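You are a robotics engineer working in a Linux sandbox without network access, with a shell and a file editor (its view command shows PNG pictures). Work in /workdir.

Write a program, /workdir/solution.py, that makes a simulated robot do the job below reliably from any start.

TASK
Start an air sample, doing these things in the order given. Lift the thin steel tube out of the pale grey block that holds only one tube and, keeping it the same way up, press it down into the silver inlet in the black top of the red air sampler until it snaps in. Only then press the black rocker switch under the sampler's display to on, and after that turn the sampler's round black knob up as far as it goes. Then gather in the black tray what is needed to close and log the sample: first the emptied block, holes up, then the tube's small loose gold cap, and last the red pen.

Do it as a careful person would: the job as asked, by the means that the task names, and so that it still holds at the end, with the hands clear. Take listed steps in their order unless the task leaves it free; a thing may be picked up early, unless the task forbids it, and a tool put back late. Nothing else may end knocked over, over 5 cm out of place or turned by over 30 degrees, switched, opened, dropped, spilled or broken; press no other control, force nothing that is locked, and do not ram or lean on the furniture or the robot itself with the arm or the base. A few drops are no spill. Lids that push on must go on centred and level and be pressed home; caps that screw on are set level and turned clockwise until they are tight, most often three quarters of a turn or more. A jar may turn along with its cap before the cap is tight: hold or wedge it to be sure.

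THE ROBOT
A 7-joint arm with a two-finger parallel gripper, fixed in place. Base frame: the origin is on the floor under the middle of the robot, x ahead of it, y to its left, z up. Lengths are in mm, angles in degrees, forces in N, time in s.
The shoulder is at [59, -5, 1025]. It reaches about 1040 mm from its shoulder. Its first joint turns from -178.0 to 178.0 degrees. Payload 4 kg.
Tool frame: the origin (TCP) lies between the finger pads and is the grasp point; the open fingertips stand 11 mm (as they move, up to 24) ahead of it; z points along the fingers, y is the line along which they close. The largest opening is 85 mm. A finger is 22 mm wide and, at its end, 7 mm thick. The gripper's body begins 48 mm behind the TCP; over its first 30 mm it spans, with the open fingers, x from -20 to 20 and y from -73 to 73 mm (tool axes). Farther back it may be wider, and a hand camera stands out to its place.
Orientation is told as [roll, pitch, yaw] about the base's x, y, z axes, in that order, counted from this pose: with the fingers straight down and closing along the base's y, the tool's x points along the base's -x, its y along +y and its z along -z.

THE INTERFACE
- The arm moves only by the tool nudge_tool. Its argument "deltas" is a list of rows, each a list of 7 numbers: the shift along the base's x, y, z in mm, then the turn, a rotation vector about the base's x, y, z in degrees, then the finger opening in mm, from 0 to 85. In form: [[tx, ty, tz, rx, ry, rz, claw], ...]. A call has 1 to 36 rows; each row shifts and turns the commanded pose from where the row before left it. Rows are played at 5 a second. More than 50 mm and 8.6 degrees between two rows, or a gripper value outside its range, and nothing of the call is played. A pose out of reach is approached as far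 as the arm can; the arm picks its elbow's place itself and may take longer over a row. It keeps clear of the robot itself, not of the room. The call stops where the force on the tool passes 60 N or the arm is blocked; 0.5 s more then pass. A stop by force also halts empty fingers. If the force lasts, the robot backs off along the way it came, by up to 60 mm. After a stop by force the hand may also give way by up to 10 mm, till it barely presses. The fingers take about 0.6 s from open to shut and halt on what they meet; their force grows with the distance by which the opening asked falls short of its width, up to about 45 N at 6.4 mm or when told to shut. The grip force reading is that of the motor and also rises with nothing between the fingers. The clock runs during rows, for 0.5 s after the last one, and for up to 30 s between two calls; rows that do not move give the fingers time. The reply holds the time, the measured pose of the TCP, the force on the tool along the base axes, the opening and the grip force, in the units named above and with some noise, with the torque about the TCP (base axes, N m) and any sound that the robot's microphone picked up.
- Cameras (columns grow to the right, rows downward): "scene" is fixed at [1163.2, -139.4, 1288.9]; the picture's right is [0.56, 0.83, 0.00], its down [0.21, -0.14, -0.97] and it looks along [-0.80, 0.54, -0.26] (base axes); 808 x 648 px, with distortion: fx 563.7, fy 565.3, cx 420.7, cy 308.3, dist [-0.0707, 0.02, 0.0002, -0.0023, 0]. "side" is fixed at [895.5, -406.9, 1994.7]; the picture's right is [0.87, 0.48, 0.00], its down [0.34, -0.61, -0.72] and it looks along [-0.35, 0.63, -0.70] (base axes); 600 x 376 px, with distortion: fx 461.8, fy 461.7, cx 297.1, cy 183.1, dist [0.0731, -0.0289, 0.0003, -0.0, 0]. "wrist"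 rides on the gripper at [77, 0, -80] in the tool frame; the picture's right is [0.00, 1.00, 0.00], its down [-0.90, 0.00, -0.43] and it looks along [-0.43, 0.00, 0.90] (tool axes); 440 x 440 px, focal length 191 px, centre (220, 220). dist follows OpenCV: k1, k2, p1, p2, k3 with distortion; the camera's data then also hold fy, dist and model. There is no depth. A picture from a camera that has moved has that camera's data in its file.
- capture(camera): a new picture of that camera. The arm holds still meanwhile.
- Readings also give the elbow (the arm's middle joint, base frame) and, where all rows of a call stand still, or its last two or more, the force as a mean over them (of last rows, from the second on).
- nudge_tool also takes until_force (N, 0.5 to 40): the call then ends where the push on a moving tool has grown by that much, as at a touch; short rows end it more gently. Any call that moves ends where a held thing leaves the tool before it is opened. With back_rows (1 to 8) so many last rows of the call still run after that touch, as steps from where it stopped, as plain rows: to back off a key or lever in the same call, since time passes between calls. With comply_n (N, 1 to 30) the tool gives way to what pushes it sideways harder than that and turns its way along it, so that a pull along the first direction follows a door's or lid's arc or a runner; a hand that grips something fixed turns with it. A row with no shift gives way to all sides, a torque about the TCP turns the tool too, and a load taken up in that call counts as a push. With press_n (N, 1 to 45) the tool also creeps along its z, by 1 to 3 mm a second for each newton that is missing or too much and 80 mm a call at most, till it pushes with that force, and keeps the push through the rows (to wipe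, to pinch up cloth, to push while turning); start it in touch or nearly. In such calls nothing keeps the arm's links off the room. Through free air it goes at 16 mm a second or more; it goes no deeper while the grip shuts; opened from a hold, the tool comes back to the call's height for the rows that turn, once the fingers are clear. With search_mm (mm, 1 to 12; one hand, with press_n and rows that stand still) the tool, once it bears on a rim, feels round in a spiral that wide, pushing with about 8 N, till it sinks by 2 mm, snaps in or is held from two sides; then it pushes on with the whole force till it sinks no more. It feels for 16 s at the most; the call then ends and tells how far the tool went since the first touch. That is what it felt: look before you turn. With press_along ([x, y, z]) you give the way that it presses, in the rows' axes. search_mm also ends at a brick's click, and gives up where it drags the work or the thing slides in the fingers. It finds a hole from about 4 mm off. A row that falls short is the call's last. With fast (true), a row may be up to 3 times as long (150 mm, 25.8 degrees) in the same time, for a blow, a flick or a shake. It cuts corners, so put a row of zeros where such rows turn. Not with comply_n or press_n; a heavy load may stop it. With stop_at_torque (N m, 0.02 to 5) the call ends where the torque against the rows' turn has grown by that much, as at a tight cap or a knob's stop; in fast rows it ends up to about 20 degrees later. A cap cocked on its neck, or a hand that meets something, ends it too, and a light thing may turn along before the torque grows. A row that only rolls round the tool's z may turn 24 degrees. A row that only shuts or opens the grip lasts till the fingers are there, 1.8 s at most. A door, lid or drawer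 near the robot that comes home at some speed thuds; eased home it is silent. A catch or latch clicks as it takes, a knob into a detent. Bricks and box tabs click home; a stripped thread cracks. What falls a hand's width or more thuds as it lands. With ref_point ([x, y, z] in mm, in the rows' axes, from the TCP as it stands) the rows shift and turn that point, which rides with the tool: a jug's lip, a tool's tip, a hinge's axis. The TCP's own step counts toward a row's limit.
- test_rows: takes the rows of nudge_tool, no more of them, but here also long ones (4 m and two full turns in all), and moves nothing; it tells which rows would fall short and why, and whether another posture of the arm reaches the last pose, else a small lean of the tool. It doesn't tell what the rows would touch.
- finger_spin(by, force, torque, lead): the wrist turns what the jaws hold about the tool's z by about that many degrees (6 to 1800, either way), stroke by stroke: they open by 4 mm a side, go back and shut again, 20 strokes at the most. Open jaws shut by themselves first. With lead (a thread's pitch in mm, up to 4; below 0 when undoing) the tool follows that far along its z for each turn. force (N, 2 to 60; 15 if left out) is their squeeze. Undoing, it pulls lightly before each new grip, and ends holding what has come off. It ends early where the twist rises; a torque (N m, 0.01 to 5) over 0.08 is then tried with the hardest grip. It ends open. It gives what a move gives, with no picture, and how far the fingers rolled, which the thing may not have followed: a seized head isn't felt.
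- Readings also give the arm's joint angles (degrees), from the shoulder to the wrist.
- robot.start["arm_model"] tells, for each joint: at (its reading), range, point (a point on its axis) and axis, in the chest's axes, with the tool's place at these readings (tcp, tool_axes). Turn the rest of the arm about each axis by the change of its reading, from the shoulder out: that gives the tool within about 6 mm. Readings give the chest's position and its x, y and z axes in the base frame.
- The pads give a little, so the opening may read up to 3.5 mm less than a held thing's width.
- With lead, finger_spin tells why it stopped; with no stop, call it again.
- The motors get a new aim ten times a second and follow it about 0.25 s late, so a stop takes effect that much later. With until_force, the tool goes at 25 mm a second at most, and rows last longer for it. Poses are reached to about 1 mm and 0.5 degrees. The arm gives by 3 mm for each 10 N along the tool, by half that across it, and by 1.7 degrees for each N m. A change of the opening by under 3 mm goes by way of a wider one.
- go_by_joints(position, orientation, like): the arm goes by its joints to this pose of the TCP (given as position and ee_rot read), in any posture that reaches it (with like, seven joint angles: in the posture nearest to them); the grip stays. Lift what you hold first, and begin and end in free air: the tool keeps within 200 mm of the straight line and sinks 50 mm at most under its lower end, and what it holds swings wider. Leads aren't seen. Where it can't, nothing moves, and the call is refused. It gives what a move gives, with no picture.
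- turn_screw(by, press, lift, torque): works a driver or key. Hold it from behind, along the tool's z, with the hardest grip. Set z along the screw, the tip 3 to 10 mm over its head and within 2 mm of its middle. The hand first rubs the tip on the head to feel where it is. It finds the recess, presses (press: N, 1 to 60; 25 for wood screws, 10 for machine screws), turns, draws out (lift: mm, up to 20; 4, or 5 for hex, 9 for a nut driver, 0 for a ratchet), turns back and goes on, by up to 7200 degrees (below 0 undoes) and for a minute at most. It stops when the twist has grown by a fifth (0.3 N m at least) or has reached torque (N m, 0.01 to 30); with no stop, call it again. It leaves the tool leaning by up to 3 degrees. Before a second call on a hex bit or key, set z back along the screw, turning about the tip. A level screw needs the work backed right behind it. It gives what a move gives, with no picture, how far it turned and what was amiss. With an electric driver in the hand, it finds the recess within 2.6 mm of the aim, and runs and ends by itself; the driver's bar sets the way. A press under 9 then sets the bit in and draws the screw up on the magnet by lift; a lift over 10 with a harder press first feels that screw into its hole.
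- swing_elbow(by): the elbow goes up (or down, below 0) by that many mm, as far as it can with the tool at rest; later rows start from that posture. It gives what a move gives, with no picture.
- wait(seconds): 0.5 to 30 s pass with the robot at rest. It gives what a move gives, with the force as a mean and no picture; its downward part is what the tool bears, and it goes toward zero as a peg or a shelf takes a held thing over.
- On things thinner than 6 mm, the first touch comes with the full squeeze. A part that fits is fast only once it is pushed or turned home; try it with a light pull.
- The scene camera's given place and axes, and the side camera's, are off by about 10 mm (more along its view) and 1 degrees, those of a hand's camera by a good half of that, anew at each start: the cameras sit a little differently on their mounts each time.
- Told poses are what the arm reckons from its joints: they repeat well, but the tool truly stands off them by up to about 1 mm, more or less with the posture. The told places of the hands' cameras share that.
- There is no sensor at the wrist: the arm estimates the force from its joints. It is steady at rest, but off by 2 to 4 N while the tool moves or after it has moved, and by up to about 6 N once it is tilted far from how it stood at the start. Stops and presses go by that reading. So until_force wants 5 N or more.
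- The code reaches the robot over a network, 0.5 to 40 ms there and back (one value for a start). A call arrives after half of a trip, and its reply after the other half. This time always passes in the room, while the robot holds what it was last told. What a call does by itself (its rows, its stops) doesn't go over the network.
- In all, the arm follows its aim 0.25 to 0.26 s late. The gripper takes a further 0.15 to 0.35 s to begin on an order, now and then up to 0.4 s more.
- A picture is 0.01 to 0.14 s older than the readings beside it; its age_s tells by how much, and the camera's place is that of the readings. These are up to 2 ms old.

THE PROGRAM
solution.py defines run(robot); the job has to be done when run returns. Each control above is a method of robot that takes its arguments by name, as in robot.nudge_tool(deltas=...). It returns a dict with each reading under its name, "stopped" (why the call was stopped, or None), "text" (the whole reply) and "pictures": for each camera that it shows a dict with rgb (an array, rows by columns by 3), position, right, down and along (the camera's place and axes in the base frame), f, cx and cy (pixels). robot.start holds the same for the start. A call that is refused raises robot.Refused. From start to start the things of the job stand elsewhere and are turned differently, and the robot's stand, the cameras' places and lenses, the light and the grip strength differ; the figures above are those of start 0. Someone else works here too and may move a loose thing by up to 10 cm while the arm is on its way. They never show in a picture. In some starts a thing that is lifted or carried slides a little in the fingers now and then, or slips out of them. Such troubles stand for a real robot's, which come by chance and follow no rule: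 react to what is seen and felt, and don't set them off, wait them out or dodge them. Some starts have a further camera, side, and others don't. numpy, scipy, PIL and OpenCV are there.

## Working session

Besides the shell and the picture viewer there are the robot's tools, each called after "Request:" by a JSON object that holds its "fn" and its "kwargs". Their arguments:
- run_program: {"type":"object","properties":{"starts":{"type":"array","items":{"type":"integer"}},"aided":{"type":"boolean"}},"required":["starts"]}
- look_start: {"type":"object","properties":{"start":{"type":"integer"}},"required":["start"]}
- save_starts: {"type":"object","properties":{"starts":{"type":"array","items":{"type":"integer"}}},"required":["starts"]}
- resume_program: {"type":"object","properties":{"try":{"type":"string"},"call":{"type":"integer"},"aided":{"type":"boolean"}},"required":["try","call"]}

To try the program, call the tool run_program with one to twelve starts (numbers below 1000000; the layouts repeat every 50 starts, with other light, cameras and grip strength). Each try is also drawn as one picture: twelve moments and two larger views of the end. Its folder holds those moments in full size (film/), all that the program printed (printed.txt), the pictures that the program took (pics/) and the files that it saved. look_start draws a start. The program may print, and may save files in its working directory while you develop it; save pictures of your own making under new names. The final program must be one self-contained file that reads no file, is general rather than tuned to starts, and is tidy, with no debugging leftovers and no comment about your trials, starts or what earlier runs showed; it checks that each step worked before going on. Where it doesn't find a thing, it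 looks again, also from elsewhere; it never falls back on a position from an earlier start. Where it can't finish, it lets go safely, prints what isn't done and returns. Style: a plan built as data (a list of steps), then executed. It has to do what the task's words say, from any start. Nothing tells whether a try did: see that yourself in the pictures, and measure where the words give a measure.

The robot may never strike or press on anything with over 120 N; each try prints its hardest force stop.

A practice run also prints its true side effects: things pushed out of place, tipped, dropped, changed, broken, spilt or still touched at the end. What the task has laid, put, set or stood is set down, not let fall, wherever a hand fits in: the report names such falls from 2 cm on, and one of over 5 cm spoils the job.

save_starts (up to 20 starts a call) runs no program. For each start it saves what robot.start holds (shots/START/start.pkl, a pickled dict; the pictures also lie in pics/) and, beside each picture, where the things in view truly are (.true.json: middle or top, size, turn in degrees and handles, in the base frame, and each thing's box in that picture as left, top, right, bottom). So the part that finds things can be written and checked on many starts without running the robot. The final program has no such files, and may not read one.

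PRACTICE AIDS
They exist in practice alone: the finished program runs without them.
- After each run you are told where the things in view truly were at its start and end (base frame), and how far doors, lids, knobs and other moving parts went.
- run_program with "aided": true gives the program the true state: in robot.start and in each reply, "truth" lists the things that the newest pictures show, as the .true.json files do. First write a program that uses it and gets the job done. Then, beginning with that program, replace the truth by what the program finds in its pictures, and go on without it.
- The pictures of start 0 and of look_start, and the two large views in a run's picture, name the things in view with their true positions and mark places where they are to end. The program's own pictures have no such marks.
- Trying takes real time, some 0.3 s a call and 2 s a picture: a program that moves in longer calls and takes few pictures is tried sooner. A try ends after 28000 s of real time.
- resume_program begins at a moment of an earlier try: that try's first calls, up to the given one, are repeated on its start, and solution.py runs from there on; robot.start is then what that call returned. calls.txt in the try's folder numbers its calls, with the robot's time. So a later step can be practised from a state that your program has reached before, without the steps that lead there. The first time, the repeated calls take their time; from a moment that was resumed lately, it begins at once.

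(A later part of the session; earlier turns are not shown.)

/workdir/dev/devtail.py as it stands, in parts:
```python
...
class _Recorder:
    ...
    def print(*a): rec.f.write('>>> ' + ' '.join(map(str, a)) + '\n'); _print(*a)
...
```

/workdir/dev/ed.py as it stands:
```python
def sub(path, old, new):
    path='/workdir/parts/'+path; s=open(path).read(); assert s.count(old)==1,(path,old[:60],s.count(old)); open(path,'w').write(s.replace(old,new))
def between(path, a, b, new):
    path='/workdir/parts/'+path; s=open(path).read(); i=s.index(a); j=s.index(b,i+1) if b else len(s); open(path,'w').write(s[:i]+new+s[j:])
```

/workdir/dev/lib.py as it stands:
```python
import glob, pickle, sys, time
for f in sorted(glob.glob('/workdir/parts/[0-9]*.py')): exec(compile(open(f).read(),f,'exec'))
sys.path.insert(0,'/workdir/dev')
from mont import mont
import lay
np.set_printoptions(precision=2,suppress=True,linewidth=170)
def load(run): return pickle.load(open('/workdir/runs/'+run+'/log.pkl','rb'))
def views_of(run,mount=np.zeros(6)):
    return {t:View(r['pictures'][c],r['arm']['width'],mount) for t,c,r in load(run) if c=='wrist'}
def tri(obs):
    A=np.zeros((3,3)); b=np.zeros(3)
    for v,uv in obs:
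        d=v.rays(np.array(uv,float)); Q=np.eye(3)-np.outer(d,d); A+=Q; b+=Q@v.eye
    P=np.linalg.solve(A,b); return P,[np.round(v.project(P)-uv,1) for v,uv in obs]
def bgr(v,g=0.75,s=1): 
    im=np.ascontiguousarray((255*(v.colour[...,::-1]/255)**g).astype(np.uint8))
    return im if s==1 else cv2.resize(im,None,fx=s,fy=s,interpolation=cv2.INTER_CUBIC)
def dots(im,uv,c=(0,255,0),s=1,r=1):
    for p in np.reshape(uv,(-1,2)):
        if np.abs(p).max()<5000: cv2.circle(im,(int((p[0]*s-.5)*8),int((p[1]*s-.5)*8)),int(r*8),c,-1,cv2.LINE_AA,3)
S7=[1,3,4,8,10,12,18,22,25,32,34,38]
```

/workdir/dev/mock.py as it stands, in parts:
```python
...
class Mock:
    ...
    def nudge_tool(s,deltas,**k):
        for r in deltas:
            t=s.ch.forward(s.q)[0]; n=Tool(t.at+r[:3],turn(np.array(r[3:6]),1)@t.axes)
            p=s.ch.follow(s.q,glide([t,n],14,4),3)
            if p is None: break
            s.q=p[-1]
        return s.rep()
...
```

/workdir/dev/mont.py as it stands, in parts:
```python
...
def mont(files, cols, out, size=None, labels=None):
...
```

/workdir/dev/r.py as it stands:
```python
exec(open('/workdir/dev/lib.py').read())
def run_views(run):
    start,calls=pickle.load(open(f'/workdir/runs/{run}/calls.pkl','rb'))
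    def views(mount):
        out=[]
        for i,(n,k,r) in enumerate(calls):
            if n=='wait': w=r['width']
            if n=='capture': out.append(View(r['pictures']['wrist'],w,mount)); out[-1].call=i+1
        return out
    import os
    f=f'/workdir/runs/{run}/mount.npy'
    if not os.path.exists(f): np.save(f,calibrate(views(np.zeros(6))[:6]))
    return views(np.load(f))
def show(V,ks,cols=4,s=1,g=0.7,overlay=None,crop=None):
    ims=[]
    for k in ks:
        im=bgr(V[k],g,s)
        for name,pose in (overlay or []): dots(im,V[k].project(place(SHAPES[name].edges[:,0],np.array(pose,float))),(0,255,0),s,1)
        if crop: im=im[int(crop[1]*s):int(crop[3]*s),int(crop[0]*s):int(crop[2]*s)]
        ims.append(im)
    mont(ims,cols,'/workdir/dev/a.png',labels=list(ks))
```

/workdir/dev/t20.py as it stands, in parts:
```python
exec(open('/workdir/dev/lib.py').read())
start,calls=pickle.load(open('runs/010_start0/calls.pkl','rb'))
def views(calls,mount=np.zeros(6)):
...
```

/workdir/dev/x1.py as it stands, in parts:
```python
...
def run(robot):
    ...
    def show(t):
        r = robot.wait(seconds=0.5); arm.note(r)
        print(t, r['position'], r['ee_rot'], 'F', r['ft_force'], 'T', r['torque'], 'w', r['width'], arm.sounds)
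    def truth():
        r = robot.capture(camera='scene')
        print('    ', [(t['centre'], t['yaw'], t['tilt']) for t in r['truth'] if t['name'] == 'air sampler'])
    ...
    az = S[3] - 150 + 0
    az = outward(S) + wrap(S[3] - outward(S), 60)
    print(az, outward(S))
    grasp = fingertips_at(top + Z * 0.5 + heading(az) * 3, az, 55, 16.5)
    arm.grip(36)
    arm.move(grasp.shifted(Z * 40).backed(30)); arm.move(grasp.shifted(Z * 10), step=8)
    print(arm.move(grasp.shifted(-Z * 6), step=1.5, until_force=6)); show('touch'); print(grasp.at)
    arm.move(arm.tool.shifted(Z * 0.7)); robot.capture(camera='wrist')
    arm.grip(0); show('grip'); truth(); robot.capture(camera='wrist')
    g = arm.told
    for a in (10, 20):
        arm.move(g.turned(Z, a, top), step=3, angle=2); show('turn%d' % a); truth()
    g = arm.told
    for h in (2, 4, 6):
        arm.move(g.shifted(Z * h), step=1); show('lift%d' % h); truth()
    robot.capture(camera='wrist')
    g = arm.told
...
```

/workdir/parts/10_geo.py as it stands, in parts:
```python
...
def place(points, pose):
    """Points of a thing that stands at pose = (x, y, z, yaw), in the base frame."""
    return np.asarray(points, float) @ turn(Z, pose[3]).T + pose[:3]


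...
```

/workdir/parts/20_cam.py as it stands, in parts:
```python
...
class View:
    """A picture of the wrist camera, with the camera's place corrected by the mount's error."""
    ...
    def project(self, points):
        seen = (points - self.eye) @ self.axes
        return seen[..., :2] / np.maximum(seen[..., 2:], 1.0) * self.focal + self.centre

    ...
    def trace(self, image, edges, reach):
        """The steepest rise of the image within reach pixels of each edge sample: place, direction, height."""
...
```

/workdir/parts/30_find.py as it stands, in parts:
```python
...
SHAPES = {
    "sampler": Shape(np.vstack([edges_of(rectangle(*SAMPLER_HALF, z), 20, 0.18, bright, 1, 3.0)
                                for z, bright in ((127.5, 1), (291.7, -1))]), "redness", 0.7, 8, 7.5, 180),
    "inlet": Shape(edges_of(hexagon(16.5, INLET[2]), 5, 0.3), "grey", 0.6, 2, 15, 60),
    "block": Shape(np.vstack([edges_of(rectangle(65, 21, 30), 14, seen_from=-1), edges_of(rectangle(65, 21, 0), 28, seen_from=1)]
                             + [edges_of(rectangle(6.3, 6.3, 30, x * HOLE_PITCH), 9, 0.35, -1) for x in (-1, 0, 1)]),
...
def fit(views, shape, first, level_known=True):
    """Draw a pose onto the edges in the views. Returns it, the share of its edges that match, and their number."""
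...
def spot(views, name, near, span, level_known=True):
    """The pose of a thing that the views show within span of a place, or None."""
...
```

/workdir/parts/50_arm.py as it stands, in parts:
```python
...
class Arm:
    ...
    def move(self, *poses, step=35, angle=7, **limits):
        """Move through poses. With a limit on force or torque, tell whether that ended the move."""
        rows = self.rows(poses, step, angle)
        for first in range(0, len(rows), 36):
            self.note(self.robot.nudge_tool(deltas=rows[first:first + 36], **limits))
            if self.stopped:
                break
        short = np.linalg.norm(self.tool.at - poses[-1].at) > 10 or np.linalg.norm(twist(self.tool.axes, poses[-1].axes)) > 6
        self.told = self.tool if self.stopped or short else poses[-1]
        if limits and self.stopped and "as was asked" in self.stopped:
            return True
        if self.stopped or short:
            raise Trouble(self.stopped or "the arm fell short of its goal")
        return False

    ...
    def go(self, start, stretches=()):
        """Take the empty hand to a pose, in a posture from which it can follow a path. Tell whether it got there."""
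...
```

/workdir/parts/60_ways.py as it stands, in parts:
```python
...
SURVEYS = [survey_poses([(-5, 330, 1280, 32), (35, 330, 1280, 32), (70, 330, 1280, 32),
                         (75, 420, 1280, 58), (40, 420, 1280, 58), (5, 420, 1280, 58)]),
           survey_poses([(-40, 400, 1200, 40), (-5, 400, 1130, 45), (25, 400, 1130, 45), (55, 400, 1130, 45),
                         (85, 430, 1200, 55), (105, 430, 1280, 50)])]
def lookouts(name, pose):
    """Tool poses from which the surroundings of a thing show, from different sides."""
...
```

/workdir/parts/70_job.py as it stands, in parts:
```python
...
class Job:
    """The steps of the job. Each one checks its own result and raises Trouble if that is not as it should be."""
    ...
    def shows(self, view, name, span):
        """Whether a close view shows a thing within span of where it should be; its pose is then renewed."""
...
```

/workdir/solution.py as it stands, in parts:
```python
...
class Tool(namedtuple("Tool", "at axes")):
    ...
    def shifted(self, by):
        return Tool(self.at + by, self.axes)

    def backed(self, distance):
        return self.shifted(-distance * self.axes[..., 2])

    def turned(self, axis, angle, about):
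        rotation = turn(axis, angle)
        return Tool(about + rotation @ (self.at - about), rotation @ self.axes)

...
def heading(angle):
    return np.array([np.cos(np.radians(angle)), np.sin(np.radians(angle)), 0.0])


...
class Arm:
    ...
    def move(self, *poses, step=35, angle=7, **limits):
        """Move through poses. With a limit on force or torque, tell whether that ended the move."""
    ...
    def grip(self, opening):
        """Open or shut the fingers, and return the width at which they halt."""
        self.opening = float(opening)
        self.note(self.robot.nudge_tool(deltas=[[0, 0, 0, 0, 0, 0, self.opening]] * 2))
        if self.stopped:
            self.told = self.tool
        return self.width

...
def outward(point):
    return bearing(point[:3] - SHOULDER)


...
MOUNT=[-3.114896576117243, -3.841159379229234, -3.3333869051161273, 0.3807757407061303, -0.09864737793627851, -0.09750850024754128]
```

Request:
{"fn": "resume_program", "kwargs": {"try": "011_start1", "call": 60, "aided": true}}

```text
start 1: the program ran to its end; ended at 131 s after 42 calls; force stops 0; side effects: sampler knob was not taken as far as it goes; picture: runs/012_start1/film.png
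truly, at the start (base frame, mm): air sampler middle [523.0, 645.0, 1025.0], turned -161.0 degrees; sampler switch middle [541.0, 748.0, 1026.0], turned to -11.0 degrees (shut -11.0, open 11.0); flow knob middle [455.0, 721.0, 1026.0], turned to -0.0 degrees (shut 0.0, open 180.0); tube block middle [175.0, 687.0, 867.0], turned 21.0 degrees; black tray top [544.0, 247.0, 854.0], turned -45.0 degrees; tube cap middle [297.0, 481.0, 858.0], turned -45.0 degrees; pen middle [416.0, 482.0, 857.0], turned 121.0 degrees; black tray middle [544.0, 247.0, 877.0], turned -45.0 degrees
truly, at the end (base frame, mm): air sampler middle [517.0, 644.0, 1025.0], turned 176.0 degrees; sampler switch middle [573.0, 732.0, 1026.0], turned to -11.0 degrees (shut -11.0, open 11.0); flow knob middle [484.0, 741.0, 1026.0], turned to 0.0 degrees (shut 0.0, open 180.0); tube block middle [175.0, 687.0, 867.0], turned 21.0 degrees; black tray top [544.0, 247.0, 854.0], turned -45.0 degrees; tube cap middle [297.0, 481.0, 858.0], turned -45.0 degrees; pen middle [416.0, 482.0, 857.0], turned 121.0 degrees; sorbent tube middle [518.0, 660.0, 1246.0], turned -31.0 degrees
truly, parts that move: sampler switch turns from -11 (shut) to 11 (open) degrees: -11 at the start, -11 to -11 on the way, -11 at the end; flow knob turns from 0 (shut) to 180 (open) degrees: -0 at the start, -0 to -0 on the way, 0 at the end; record drawer slides from 0 (shut) to 360 (open) mm: 0 at the start, 0 to 0 on the way, 0 at the end
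['arm_model', 'chest axes', 'chest position', 'ee_rot', 'elbow', 'ft_force', 'grasp_force', 'joint angles', 'mean force', 'pictures', 'position', 'stopped', 't', 'text', 'torque', 'truth', 'width']
79.09999999999998 55.173982901263074
False
touch [516.0, 649.0, 1211.9] [0.1, 55.1, -100.8] F [0.0, 1.4, 0.4] T [0.28, 0.03, 0.13] w 35.9 []
[ 516.60515099  648.84089599 1214.81593301]
grip [516.3, 648.6, 1212.6] [0.1, 54.9, -100.8] F [0.4, 1.8, 0.6] T [0.07, -0.13, 0.02] w 15.6 []
     [([523.0, 645.0, 1025.0], -161.0, 0)]
turn10 [518.3, 647.9, 1212.8] [-0.1, 55.0, -91.5] F [-1.2, 1.9, -1.0] T [-0.04, 0.01, 0.11] w 16.7 []
     [([523.0, 645.0, 1025.0], -161.0, 0)]
turn20 [520.0, 648.8, 1212.6] [0.1, 54.8, -81.5] F [2.0, 1.4, 0.1] T [0.24, 0.19, 0.09] w 17.7 []
     [([523.0, 645.0, 1025.0], -161.0, 0)]
lift2 [520.0, 648.8, 1212.6] [0.1, 54.7, -81.4] F [2.4, 0.4, -5.4] T [0.45, -0.08, 0.02] w 17.7 []
     [([523.0, 645.0, 1025.0], -161.0, 0)]
lift4 [520.0, 648.8, 1212.6] [0.1, 54.7, -81.4] F [3.4, -0.6, -11.4] T [0.2, -0.24, 0.11] w 17.7 []
     [([523.0, 645.0, 1025.0], -161.0, 0)]
lift6 [519.9, 648.9, 1212.7] [0.1, 54.9, -81.2] F [3.9, -1.1, -11.4] T [0.26, -0.21, 0.23] w 17.7 []
     [([523.0, 645.0, 1025.0], -160.0, 0)]
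turn-15 [518.1, 649.1, 1213.4] [0.1, 54.6, -96.1] F [0.6, -0.5, -12.9] T [0.1, 0.03, -0.03] w 16.0 []
     [([524.0, 644.0, 1025.0], -159.0, 0)]
turn-30 [516.1, 650.4, 1214.1] [0.0, 54.4, -110.4] F [1.1, 2.3, -10.7] T [-0.14, 0.08, 0.19] w 15.6 []
     [([523.0, 644.0, 1025.0], -168.0, 0)]
turn-45 [512.8, 652.0, 1214.4] [0.3, 54.3, -125.3] F [-1.5, -0.3, -12.0] T [-0.05, 0.08, 0.25] w 15.6 []
     [([517.0, 644.0, 1025.0], 176.0, 0)]
down [512.7, 651.8, 1214.3] [0.4, 55.0, -125.1] F [-0.8, 3.1, 0.3] T [0.13, -0.06, 0.35] w 15.6 []
open [512.8, 650.9, 1212.3] [0.4, 54.9, -125.6] F [-0.8, 0.4, -0.3] T [-0.01, -0.08, 0.14] w 36.5 []
     [([517.0, 644.0, 1025.0], 176.0, 0)]
```

```bash
cd /workdir && python3 - <<'E'
s=open('dev/x1.py').read()
a=s.index("    arm.grip(0); show('grip')")
s=s[:a]+'''    arm.grip(11); show('grip'); truth()
    g = arm.told
    for h in (4, 6, 8, 10, 12, 14):
        arm.move(g.shifted(Z * h), step=1); show('lift%d' % h)
    truth(); robot.capture(camera='wrist')
    g = arm.told
    for a in (-20, -45, 0, 20):
        arm.move(g.turned(Z, a, top), step=3, angle=2.5); show('turn%d' % a); truth()
    arm.move(arm.told.shifted(-heading(outward(S)) * 30), step=3); show('pull'); truth()
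    arm.move(arm.told.shifted(-Z * 14), step=1); show('down'); truth(); arm.grip(36); show('open'); arm.move(arm.told.shifted(Z * 10).backed(80)); truth()
'''
open('dev/x1.py','w').write(s)
E
cat > dev/mk.sh <<'E'
#!/bin/bash
# mk.sh script run
cd /workdir; cat parts/[0-9]*.py $1 > solution.py
python3 -c "
exec(open('/workdir/dev/r.py').read())
run_views('$2'); print('\nMOUNT =',np.load('/workdir/runs/$2/mount.npy').tolist())" >> solution.py
E
chmod +x dev/mk.sh; dev/mk.sh dev/x1.py 011_start1
```

```text
(no output)
```

Request:
{"fn": "resume_program", "kwargs": {"try": "011_start1", "call": 60, "aided": true}}

```text
start 1: the program crashed; ended at 114 s after 19 calls; force stops 0; side effects: air sampler is still touched; sampler knob was not taken as far as it goes; picture: runs/013_start1/film.png
truly, at the start (base frame, mm): air sampler middle [523.0, 645.0, 1025.0], turned -161.0 degrees; sampler switch middle [541.0, 748.0, 1026.0], turned to -11.0 degrees (shut -11.0, open 11.0); flow knob middle [455.0, 721.0, 1026.0], turned to -0.0 degrees (shut 0.0, open 180.0); tube block middle [175.0, 687.0, 867.0], turned 21.0 degrees; black tray top [544.0, 247.0, 854.0], turned -45.0 degrees; tube cap middle [297.0, 481.0, 858.0], turned -45.0 degrees; pen middle [416.0, 482.0, 857.0], turned 121.0 degrees; black tray middle [544.0, 247.0, 877.0], turned -45.0 degrees
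truly, at the end (base frame, mm): air sampler middle [523.0, 646.0, 1026.0], turned -161.0 degrees; sampler switch middle [541.0, 749.0, 1026.0], turned to -11.0 degrees (shut -11.0, open 11.0); flow knob middle [455.0, 722.0, 1027.0], turned to 0.0 degrees (shut 0.0, open 180.0); tube block middle [175.0, 687.0, 867.0], turned 21.0 degrees; black tray top [544.0, 247.0, 854.0], turned -45.0 degrees; tube cap middle [297.0, 481.0, 858.0], turned -45.0 degrees; pen middle [416.0, 482.0, 857.0], turned 121.0 degrees; sorbent tube middle [519.0, 662.0, 1246.0], turned -8.0 degrees; ink pad middle [742.0, 558.0, 860.0], turned -45.0 degrees
truly, parts that move: sampler switch turns from -11 (shut) to 11 (open) degrees: -11 at the start, -11 to -11 on the way, -11 at the end; flow knob turns from 0 (shut) to 180 (open) degrees: -0 at the start, -0 to -0 on the way, 0 at the end
['arm_model', 'chest axes', 'chest position', 'ee_rot', 'elbow', 'ft_force', 'grasp_force', 'joint angles', 'mean force', 'pictures', 'position', 'stopped', 't', 'text', 'torque', 'truth', 'width']
79.09999999999998 55.173982901263074
False
touch [516.0, 649.0, 1211.9] [0.1, 55.1, -100.8] F [0.0, 1.4, 0.4] T [0.28, 0.03, 0.13] w 35.9 []
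[ 516.60515099  648.84089599 1214.81593301]
grip [516.3, 648.6, 1212.6] [0.2, 55.0, -100.8] F [-0.5, 1.3, 0.1] T [0.21, 0.01, 0.18] w 15.6 []
     [([523.0, 645.0, 1025.0], -161.0, 0)]
lift4 [516.3, 648.8, 1212.7] [0.1, 54.6, -100.8] F [-2.7, -0.8, -10.8] T [0.07, -0.11, 0.12] w 15.6 []
lift6 [516.2, 649.6, 1213.0] [0.0, 54.3, -100.8] F [-2.0, -1.3, -14.0] T [0.06, -0.05, 0.21] w 15.6 []
lift8 [516.3, 649.5, 1213.1] [-0.1, 54.2, -101.0] F [-1.2, -0.3, -17.0] T [0.1, 0.02, 0.24] w 15.6 []
lift10 [516.6, 650.2, 1213.2] [-0.3, 54.1, -101.1] F [-1.3, 0.5, -17.3] T [-0.04, -0.05, 0.21] w 15.6 []
Traceback (most recent call last):
  File "solution.py", line 1335, in run
    arm.move(g.shifted(Z * h), step=1); show('lift%d' % h)
    ~~~~~~~~^^^^^^^^^^^^^^^^^^^^^^^^^^
  File "solution.py", line 739, in move
    raise Trouble(self.stopped or "the arm fell short of its goal")
<run_path>.Trouble: the arm fell short of its goal
```

```bash
cd /workdir && python3 - <<'E'
exec(open('dev/ed.py').read())
sub('50_arm.py','poses[-1].at) > 10 or','poses[-1].at) > 18 or')
s=open('dev/x1.py').read().replace('(4, 6, 8, 10, 12, 14)','(8, 10, 12, 14, 16)').replace('-Z * 14','-Z * 16')
open('dev/x1.py','w').write(s)
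E
dev/mk.sh dev/x1.py 011_start1
```

```text
(no output)
```

Request:
{"fn": "resume_program", "kwargs": {"try": "011_start1", "call": 60, "aided": true}}

```text
start 1: the program ran to its end; ended at 145 s after 44 calls; force stops 0; side effects: sampler knob was not taken as far as it goes; picture: runs/014_start1/film.png
truly, at the start (base frame, mm): air sampler middle [523.0, 645.0, 1025.0], turned -161.0 degrees; sampler switch middle [541.0, 748.0, 1026.0], turned to -11.0 degrees (shut -11.0, open 11.0); flow knob middle [455.0, 721.0, 1026.0], turned to -0.0 degrees (shut 0.0, open 180.0); tube block middle [175.0, 687.0, 867.0], turned 21.0 degrees; black tray top [544.0, 247.0, 854.0], turned -45.0 degrees; tube cap middle [297.0, 481.0, 858.0], turned -45.0 degrees; pen middle [416.0, 482.0, 857.0], turned 121.0 degrees; black tray middle [544.0, 247.0, 877.0], turned -45.0 degrees
truly, at the end (base frame, mm): air sampler middle [529.0, 651.0, 1025.0], turned -147.0 degrees; sampler switch middle [521.0, 755.0, 1026.0], turned to -11.0 degrees (shut -11.0, open 11.0); flow knob middle [444.0, 708.0, 1026.0], turned to 0.0 degrees (shut 0.0, open 180.0); tube block middle [175.0, 687.0, 867.0], turned 21.0 degrees; black tray top [544.0, 247.0, 854.0], turned -45.0 degrees; tube cap middle [297.0, 481.0, 858.0], turned -45.0 degrees; pen middle [416.0, 482.0, 857.0], turned 121.0 degrees; sorbent tube middle [521.0, 664.0, 1246.0], turned 6.0 degrees
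truly, parts that move: sampler switch turns from -11 (shut) to 11 (open) degrees: -11 at the start, -11 to -11 on the way, -11 at the end; flow knob turns from 0 (shut) to 180 (open) degrees: -0 at the start, -0 to -0 on the way, 0 at the end
['arm_model', 'chest axes', 'chest position', 'ee_rot', 'elbow', 'ft_force', 'grasp_force', 'joint angles', 'mean force', 'pictures', 'position', 'stopped', 't', 'text', 'torque', 'truth', 'width']
79.09999999999998 55.173982901263074
False
touch [516.0, 649.0, 1211.9] [0.1, 55.1, -100.8] F [0.0, 1.4, 0.4] T [0.28, 0.03, 0.13] w 35.9 []
[ 516.60515099  648.84089599 1214.81593301]
grip [516.3, 648.6, 1212.6] [0.2, 55.0, -100.8] F [-0.5, 1.3, 0.1] T [0.21, 0.01, 0.18] w 15.6 []
     [([523.0, 645.0, 1025.0], -161.0, 0)]
lift8 [516.5, 649.5, 1213.1] [-0.2, 54.1, -101.0] F [-2.7, -0.5, -14.7] T [-0.16, -0.06, 0.15] w 15.6 []
lift10 [516.3, 649.6, 1213.1] [-0.2, 54.1, -101.1] F [-1.4, -0.6, -17.0] T [-0.06, 0.02, 0.31] w 15.6 []
lift12 [516.5, 650.6, 1213.3] [-0.4, 53.9, -101.2] F [0.1, -1.0, -17.0] T [-0.08, 0.17, 0.44] w 15.6 []
lift14 [517.1, 650.7, 1213.6] [-0.6, 53.9, -101.4] F [-0.3, -0.2, -16.1] T [-0.15, 0.15, 0.33] w 15.6 []
lift16 [517.5, 651.0, 1213.8] [-0.8, 53.7, -101.5] F [-0.7, -1.0, -16.2] T [-0.07, 0.15, 0.33] w 15.6 []
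     [([524.0, 646.0, 1026.0], -161.0, 0)]
turn-20 [513.9, 652.9, 1215.0] [0.2, 53.8, -120.6] F [-0.8, 0.8, -17.6] T [0.0, 0.05, 0.19] w 15.6 []
     [([519.0, 645.0, 1026.0], 180.0, 1)]
turn-45 [510.8, 656.6, 1216.1] [0.7, 54.0, -145.2] F [-0.2, 1.9, -14.5] T [-0.19, 0.4, 0.08] w 15.6 []
     [([512.0, 650.0, 1025.0], 155.0, 1)]
turn0 [516.6, 650.3, 1217.4] [-0.6, 54.2, -101.2] F [2.0, 1.2, -16.7] T [-0.22, 0.15, 0.17] w 15.6 []
     [([523.0, 646.0, 1025.0], -163.0, 0)]
turn20 [520.5, 649.4, 1218.7] [-0.4, 54.6, -83.3] F [4.9, 0.8, -10.7] T [-0.01, -0.02, 0.22] w 15.6 []
     [([528.0, 649.0, 1025.0], -147.0, 1)]
pull [501.1, 624.2, 1222.9] [-0.4, 54.6, -83.1] F [2.9, 1.5, -17.4] T [0.11, 0.27, 0.33] w 15.6 []
     [([519.0, 637.0, 1029.0], -147.0, 6)]
down [499.9, 622.1, 1222.6] [0.7, 55.8, -82.3] F [2.7, 2.7, 5.7] T [0.05, 0.28, 0.44] w 15.6 []
     [([518.0, 636.0, 1029.0], -147.0, 6)]
open [500.2, 622.5, 1222.6] [0.6, 55.7, -82.4] F [0.7, 1.5, 0.0] T [-0.11, 0.11, 0.38] w 36.5 []
     [([529.0, 651.0, 1025.0], -147.0, 0)]
```

```bash
cd /workdir && python3 - <<'E'
s=open('dev/x1.py').read()
a=s.index("    g = arm.told\n    for h in")
s=s[:a]+'''    def raw(t, rows):
        r = robot.nudge_tool(deltas=rows); print(t, r['t'], r['position'], r['ee_rot'], r['ft_force'], r['width'], [l for l in r['text'].splitlines()[12:]])
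    raw('up16', [[0, 0, 2, 0, 0, 0, 11]] * 8); truth()
    raw('still', [[0, 0, 0, 0, 0, 0, 11]] * 3); truth()
    raw('up4', [[0, 0, 2, 0, 0, 0, 11]] * 2); truth()
    raw('still', [[0, 0, 0, 0, 0, 0, 11]] * 10); truth()
    raw('down8', [[0, 0, -2, 0, 0, 0, 11]] * 4); truth()
    raw('open', [[0, 0, 0, 0, 0, 0, 36]] * 3); truth()
    raw('up', [[0, 0, 5, 0, 0, 0, 36]] * 2)
'''
open('dev/x1.py','w').write(s)
E
dev/mk.sh dev/x1.py 011_start1
```

```text
(no output)
```

Request:
{"fn": "resume_program", "kwargs": {"try": "011_start1", "call": 60, "aided": true}}

```text
start 1: the program ran to its end; ended at 116 s after 23 calls; force stops 0; side effects: sampler knob was not taken as far as it goes; picture: runs/015_start1/film.png
truly, at the start (base frame, mm): air sampler middle [523.0, 645.0, 1025.0], turned -161.0 degrees; sampler switch middle [541.0, 748.0, 1026.0], turned to -11.0 degrees (shut -11.0, open 11.0); flow knob middle [455.0, 721.0, 1026.0], turned to -0.0 degrees (shut 0.0, open 180.0); tube block middle [175.0, 687.0, 867.0], turned 21.0 degrees; black tray top [544.0, 247.0, 854.0], turned -45.0 degrees; tube cap middle [297.0, 481.0, 858.0], turned -45.0 degrees; pen middle [416.0, 482.0, 857.0], turned 121.0 degrees; black tray middle [544.0, 247.0, 877.0], turned -45.0 degrees
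truly, at the end (base frame, mm): air sampler middle [523.0, 646.0, 1025.0], turned -161.0 degrees; sampler switch middle [541.0, 748.0, 1026.0], turned to -11.0 degrees (shut -11.0, open 11.0); flow knob middle [455.0, 722.0, 1026.0], turned to 0.0 degrees (shut 0.0, open 180.0); tube block middle [175.0, 687.0, 867.0], turned 21.0 degrees; black tray top [544.0, 247.0, 854.0], turned -45.0 degrees; tube cap middle [297.0, 481.0, 858.0], turned -45.0 degrees; pen middle [416.0, 482.0, 857.0], turned 121.0 degrees; sorbent tube middle [518.0, 660.0, 1246.0], turned -8.0 degrees; ink pad middle [742.0, 558.0, 860.0], turned -45.0 degrees
truly, parts that move: sampler switch turns from -11 (shut) to 11 (open) degrees: -11 at the start, -11 to -11 on the way, -11 at the end; flow knob turns from 0 (shut) to 180 (open) degrees: -0 at the start, -0 to -0 on the way, 0 at the end
['arm_model', 'chest axes', 'chest position', 'ee_rot', 'elbow', 'ft_force', 'grasp_force', 'joint angles', 'mean force', 'pictures', 'position', 'stopped', 't', 'text', 'torque', 'truth', 'width']
79.09999999999998 55.173982901263074
False
touch [516.0, 649.0, 1211.9] [0.1, 55.1, -100.8] F [0.0, 1.4, 0.4] T [0.28, 0.03, 0.13] w 35.9 []
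[ 516.60515099  648.84089599 1214.81593301]
grip [516.3, 648.6, 1212.6] [0.2, 55.0, -100.8] F [-0.5, 1.3, 0.1] T [0.21, 0.01, 0.18] w 15.6 []
     [([523.0, 645.0, 1025.0], -161.0, 0)]
up16 106.4 [517.6, 651.1, 1213.7] [-0.7, 53.7, -101.4] [-2.5, 0.1, -16.7] 15.6 []
     [([524.0, 646.0, 1026.0], -161.0, 0)]
still 107.6 [517.7, 651.1, 1213.7] [-0.7, 53.7, -101.5] [-2.1, 0.5, -16.9] 15.6 ['chest axes: [[1.0, 0.0, -0.0002], [0.0, 1.0, -0.0003], [0.0002, 0.0003, 1.0]]']
     [([524.0, 646.0, 1026.0], -161.0, 0)]
up4 108.5 [518.0, 651.5, 1213.9] [-1.0, 53.6, -101.6] [-1.1, -0.2, -16.8] 15.6 []
     [([524.0, 647.0, 1026.0], -161.0, 0)]
still 111.0 [518.0, 651.5, 1213.9] [-1.0, 53.6, -101.7] [-0.9, -0.1, -17.1] 15.6 ['chest axes: [[1.0, 0.0, -0.0002], [0.0, 1.0, -0.0003], [0.0002, 0.0003, 1.0]]']
     [([524.0, 647.0, 1026.0], -161.0, 0)]
down8 112.3 [517.1, 650.8, 1213.5] [-0.5, 54.0, -101.3] [-1.2, 0.3, -16.6] 15.6 []
     [([524.0, 646.0, 1026.0], -161.0, 0)]
open 114.7 [516.5, 651.3, 1213.9] [-0.3, 53.9, -101.2] [-0.6, -0.9, -1.2] 36.5 ['chest axes: [[1.0, 0.0, 0.0], [0.0, 1.0, 0.0], [0.0, 0.0, 1.0]]']
     [([523.0, 646.0, 1025.0], -161.0, 0)]
up 115.6 [516.3, 648.9, 1234.1] [-0.1, 54.7, -100.9] [0.9, 2.1, -0.7] 36.5 []
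```

```bash
cd /workdir && cat > dev/x2.py <<'E'

def run(robot):
    job = Job(robot); arm = job.arm
    job.things.update(sampler=np.array([479.0,664.5,852.0,20.2]), tray=np.array([555.0,82.6,852.0,138.3]), block=np.array([53.5,700.0,852.0,33.4]))
    job.mount = np.array(MOUNT); arm.opening = 0
    arm.move(arm.told.backed(100)); arm.grip(40)
    V = []
    for p in lookouts('tube', np.array([280., 650, 852, 0])) + SURVEYS[0]:
        if arm.go(p): V.append((robot.wait(seconds=0.5)['width'], robot.capture(camera='wrist')))
    print([t for _, r in V for t in r['truth'] if 'sorbent' in t['name']][:1])
    import pickle; pickle.dump([(w, r['pictures']['wrist']) for w, r in V], open('v.pkl', 'wb'))
E
dev/mk.sh dev/x2.py 011_start2
```

```text
(no output)
```

Request:
{"fn": "resume_program", "kwargs": {"try": "011_start2", "call": 124, "aided": true}}

```text
start 2: the program ran to its end; ended at 299 s after 64 calls; force stops 0; side effects: sorbent tube tipped; sampler knob was not taken as far as it goes; picture: runs/016_start2/film.png
truly, at the start (base frame, mm): air sampler middle [475.0, 678.0, 1025.0], turned 20.0 degrees; sampler switch middle [460.0, 575.0, 1026.0], turned to -11.0 degrees (shut -11.0, open 11.0); flow knob middle [545.0, 604.0, 1026.0], turned to -0.0 degrees (shut 0.0, open 180.0); tube block middle [55.0, 700.0, 867.0], turned -146.0 degrees; black tray top [558.0, 83.0, 854.0], turned 138.0 degrees; tube cap middle [226.0, 481.0, 858.0], turned -45.0 degrees; pen middle [344.0, 441.0, 857.0], turned -39.0 degrees; black tray middle [558.0, 83.0, 877.0], turned 138.0 degrees
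truly, at the end (base frame, mm): air sampler middle [475.0, 678.0, 1025.0], turned 20.0 degrees; sampler switch middle [460.0, 575.0, 1026.0], turned to -11.0 degrees (shut -11.0, open 11.0); flow knob middle [545.0, 604.0, 1026.0], turned to -0.0 degrees (shut 0.0, open 180.0); tube block middle [54.0, 700.0, 867.0], turned -147.0 degrees; black tray top [558.0, 83.0, 854.0], turned 138.0 degrees; tube cap middle [226.0, 481.0, 858.0], turned -45.0 degrees; pen middle [344.0, 441.0, 857.0], turned -39.0 degrees; black tray middle [558.0, 83.0, 877.0], turned 138.0 degrees
truly, parts that move: sampler switch turns from -11 (shut) to 11 (open) degrees: -11 at the start, -11 to -11 on the way, -11 at the end; flow knob turns from 0 (shut) to 180 (open) degrees: -0 at the start, -0 to -0 on the way, -0 at the end; lab balance tare button slides from 0 (shut) to 2 (open) mm: -0 at the start, -0 to -0 on the way, -0 at the end; record drawer slides from 0 (shut) to 360 (open) mm: 0 at the start, 0 to 0 on the way, 0 at the end
[{'name': 'sorbent tube', 'centre': [253.0, 628.0, 856.0], 'size': [11.0, 10.0, 95.0], 'yaw': -144.0, 'tilt': 91, 'foot_top_z': [850.0, 862.0]}]
```

```bash
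cd /workdir && python3 - <<'E'
exec(open('dev/r.py').read())
m=np.load('runs/011_start2/mount.npy'); V=[View(p,w,m) for w,p in pickle.load(open('runs/016_start2/v.pkl','rb'))]
ims=[bgr(V[k],.7) for k in (0,1,2,3)]
for k in (0,2,4,8):
    u,v=V[k].project(np.array([253,628,856.])).astype(int); ims.append(cv2.resize(bgr(V[k],.7)[max(v-45,0):v+45,max(u-45,0):u+45],(440,440),interpolation=cv2.INTER_CUBIC))
mont(ims,4,'dev/a.png',labels=[0,1,2,3,0,2,4,8]); print(len(V))
E
```

```text
12
```

View /workdir/dev/a.png

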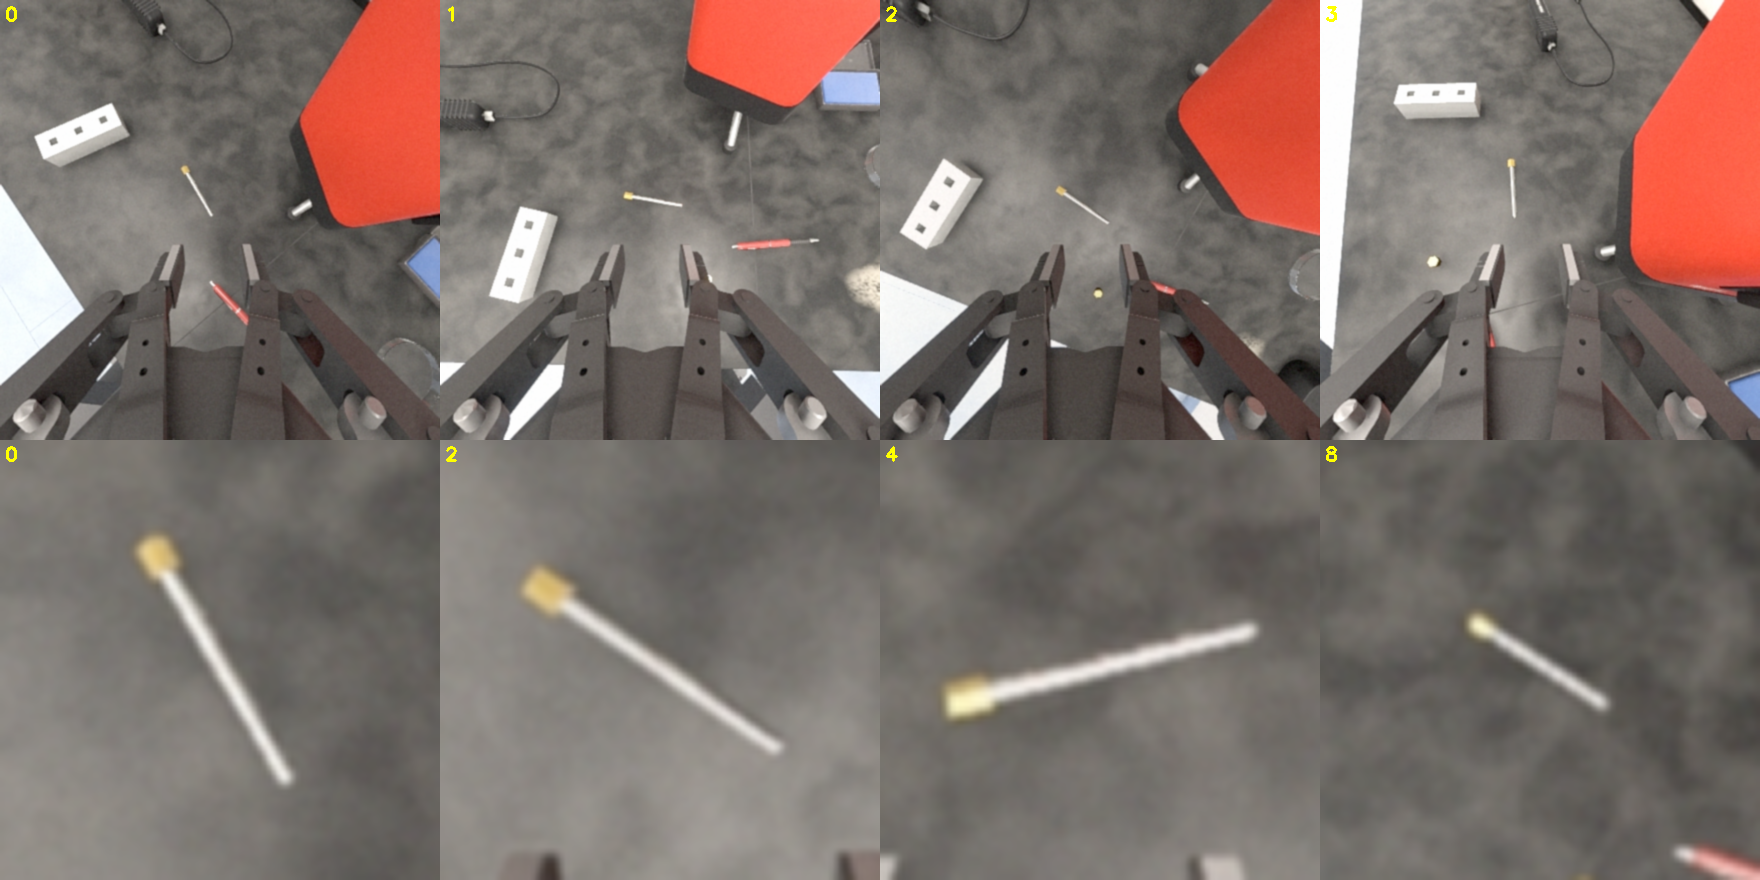

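```bash
cd /workdir && python3 - <<'E'
exec(open('dev/r.py').read())
import re
ims=[];L=[]
for run in ('010_start0','011_start3','011_start6','011_start7','011_start25'):
    V=run_views(run); t=open(f'runs/{run}/trace.txt').read()
    prev=eval('dict('+re.findall(r'\n   (sampler=.*)',t)[0].replace('] ','],')+')')
    for name in ('block','cap','pen'):
        part=t[t.index(f'== put the {name}'):]; part=part[:part.index('\n   sampler')]
        for att in part.split('-- gather_way')[1:]:
            ks=[int(k) for k in re.findall(r'picture (\d+)',att)]
            if len(ks)<2 or 'nudge' not in att.split('picture')[1]: continue
            p=spot([V[ks[0]]],name,np.array(prev[name]),110)
            if p is None: print(run,name,'none'); continue
            q,sh,m=fit([V[ks[1]]],SHAPES[name],p)
            print(run,name,ks[:2],(q-p).round(1),round(sh,2),m)
            im=bgr(V[ks[1]],.7); e=place(SHAPES[name].edges[:,0],p); px=V[ks[1]].project(e); dots(im,px[V[ks[1]].shows(px)]); ims.append(im[20:380,90:350]); L.append(run[9:]+name)
mont(ims,7,'dev/a.png',labels=L)
E
```

```text
010_start0 block [16, 17] [-0.3  0.2  0.   0. ] 1.0 44
010_start0 cap none
010_start0 pen [24, 25] [0. 0. 0. 0.] 0.0 0
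011_start3 block [26, 27] [-0.3  0.1  0.   0.1] 1.0 43
011_start3 block [29, 30] [ 0.1 -0.1  0.   0. ] 1.0 45
011_start3 cap none
011_start3 pen [39, 40] [-0.3  0.3  0.   0.2] 0.91 20
011_start6 block [18, 19] [ 0.5 -0.2  0.  -0.3] 1.0 44
011_start6 cap none
011_start6 cap none
011_start6 pen [44, 45] [ 0.4 -0.2  0.  -0.1] 0.91 20
011_start7 block [17, 18] [-0.4 -0.3  0.  -0. ] 1.0 47
011_start7 cap none
011_start7 pen [29, 30] [ 0.4  0.5  0.  -0.1] 0.91 20
011_start25 block [44, 45] [-0.2 -0.2  0.   0.1] 1.0 47
011_start25 cap none
011_start25 pen [54, 55] [0.3 1.1 0.  0.4] 0.91 20
```

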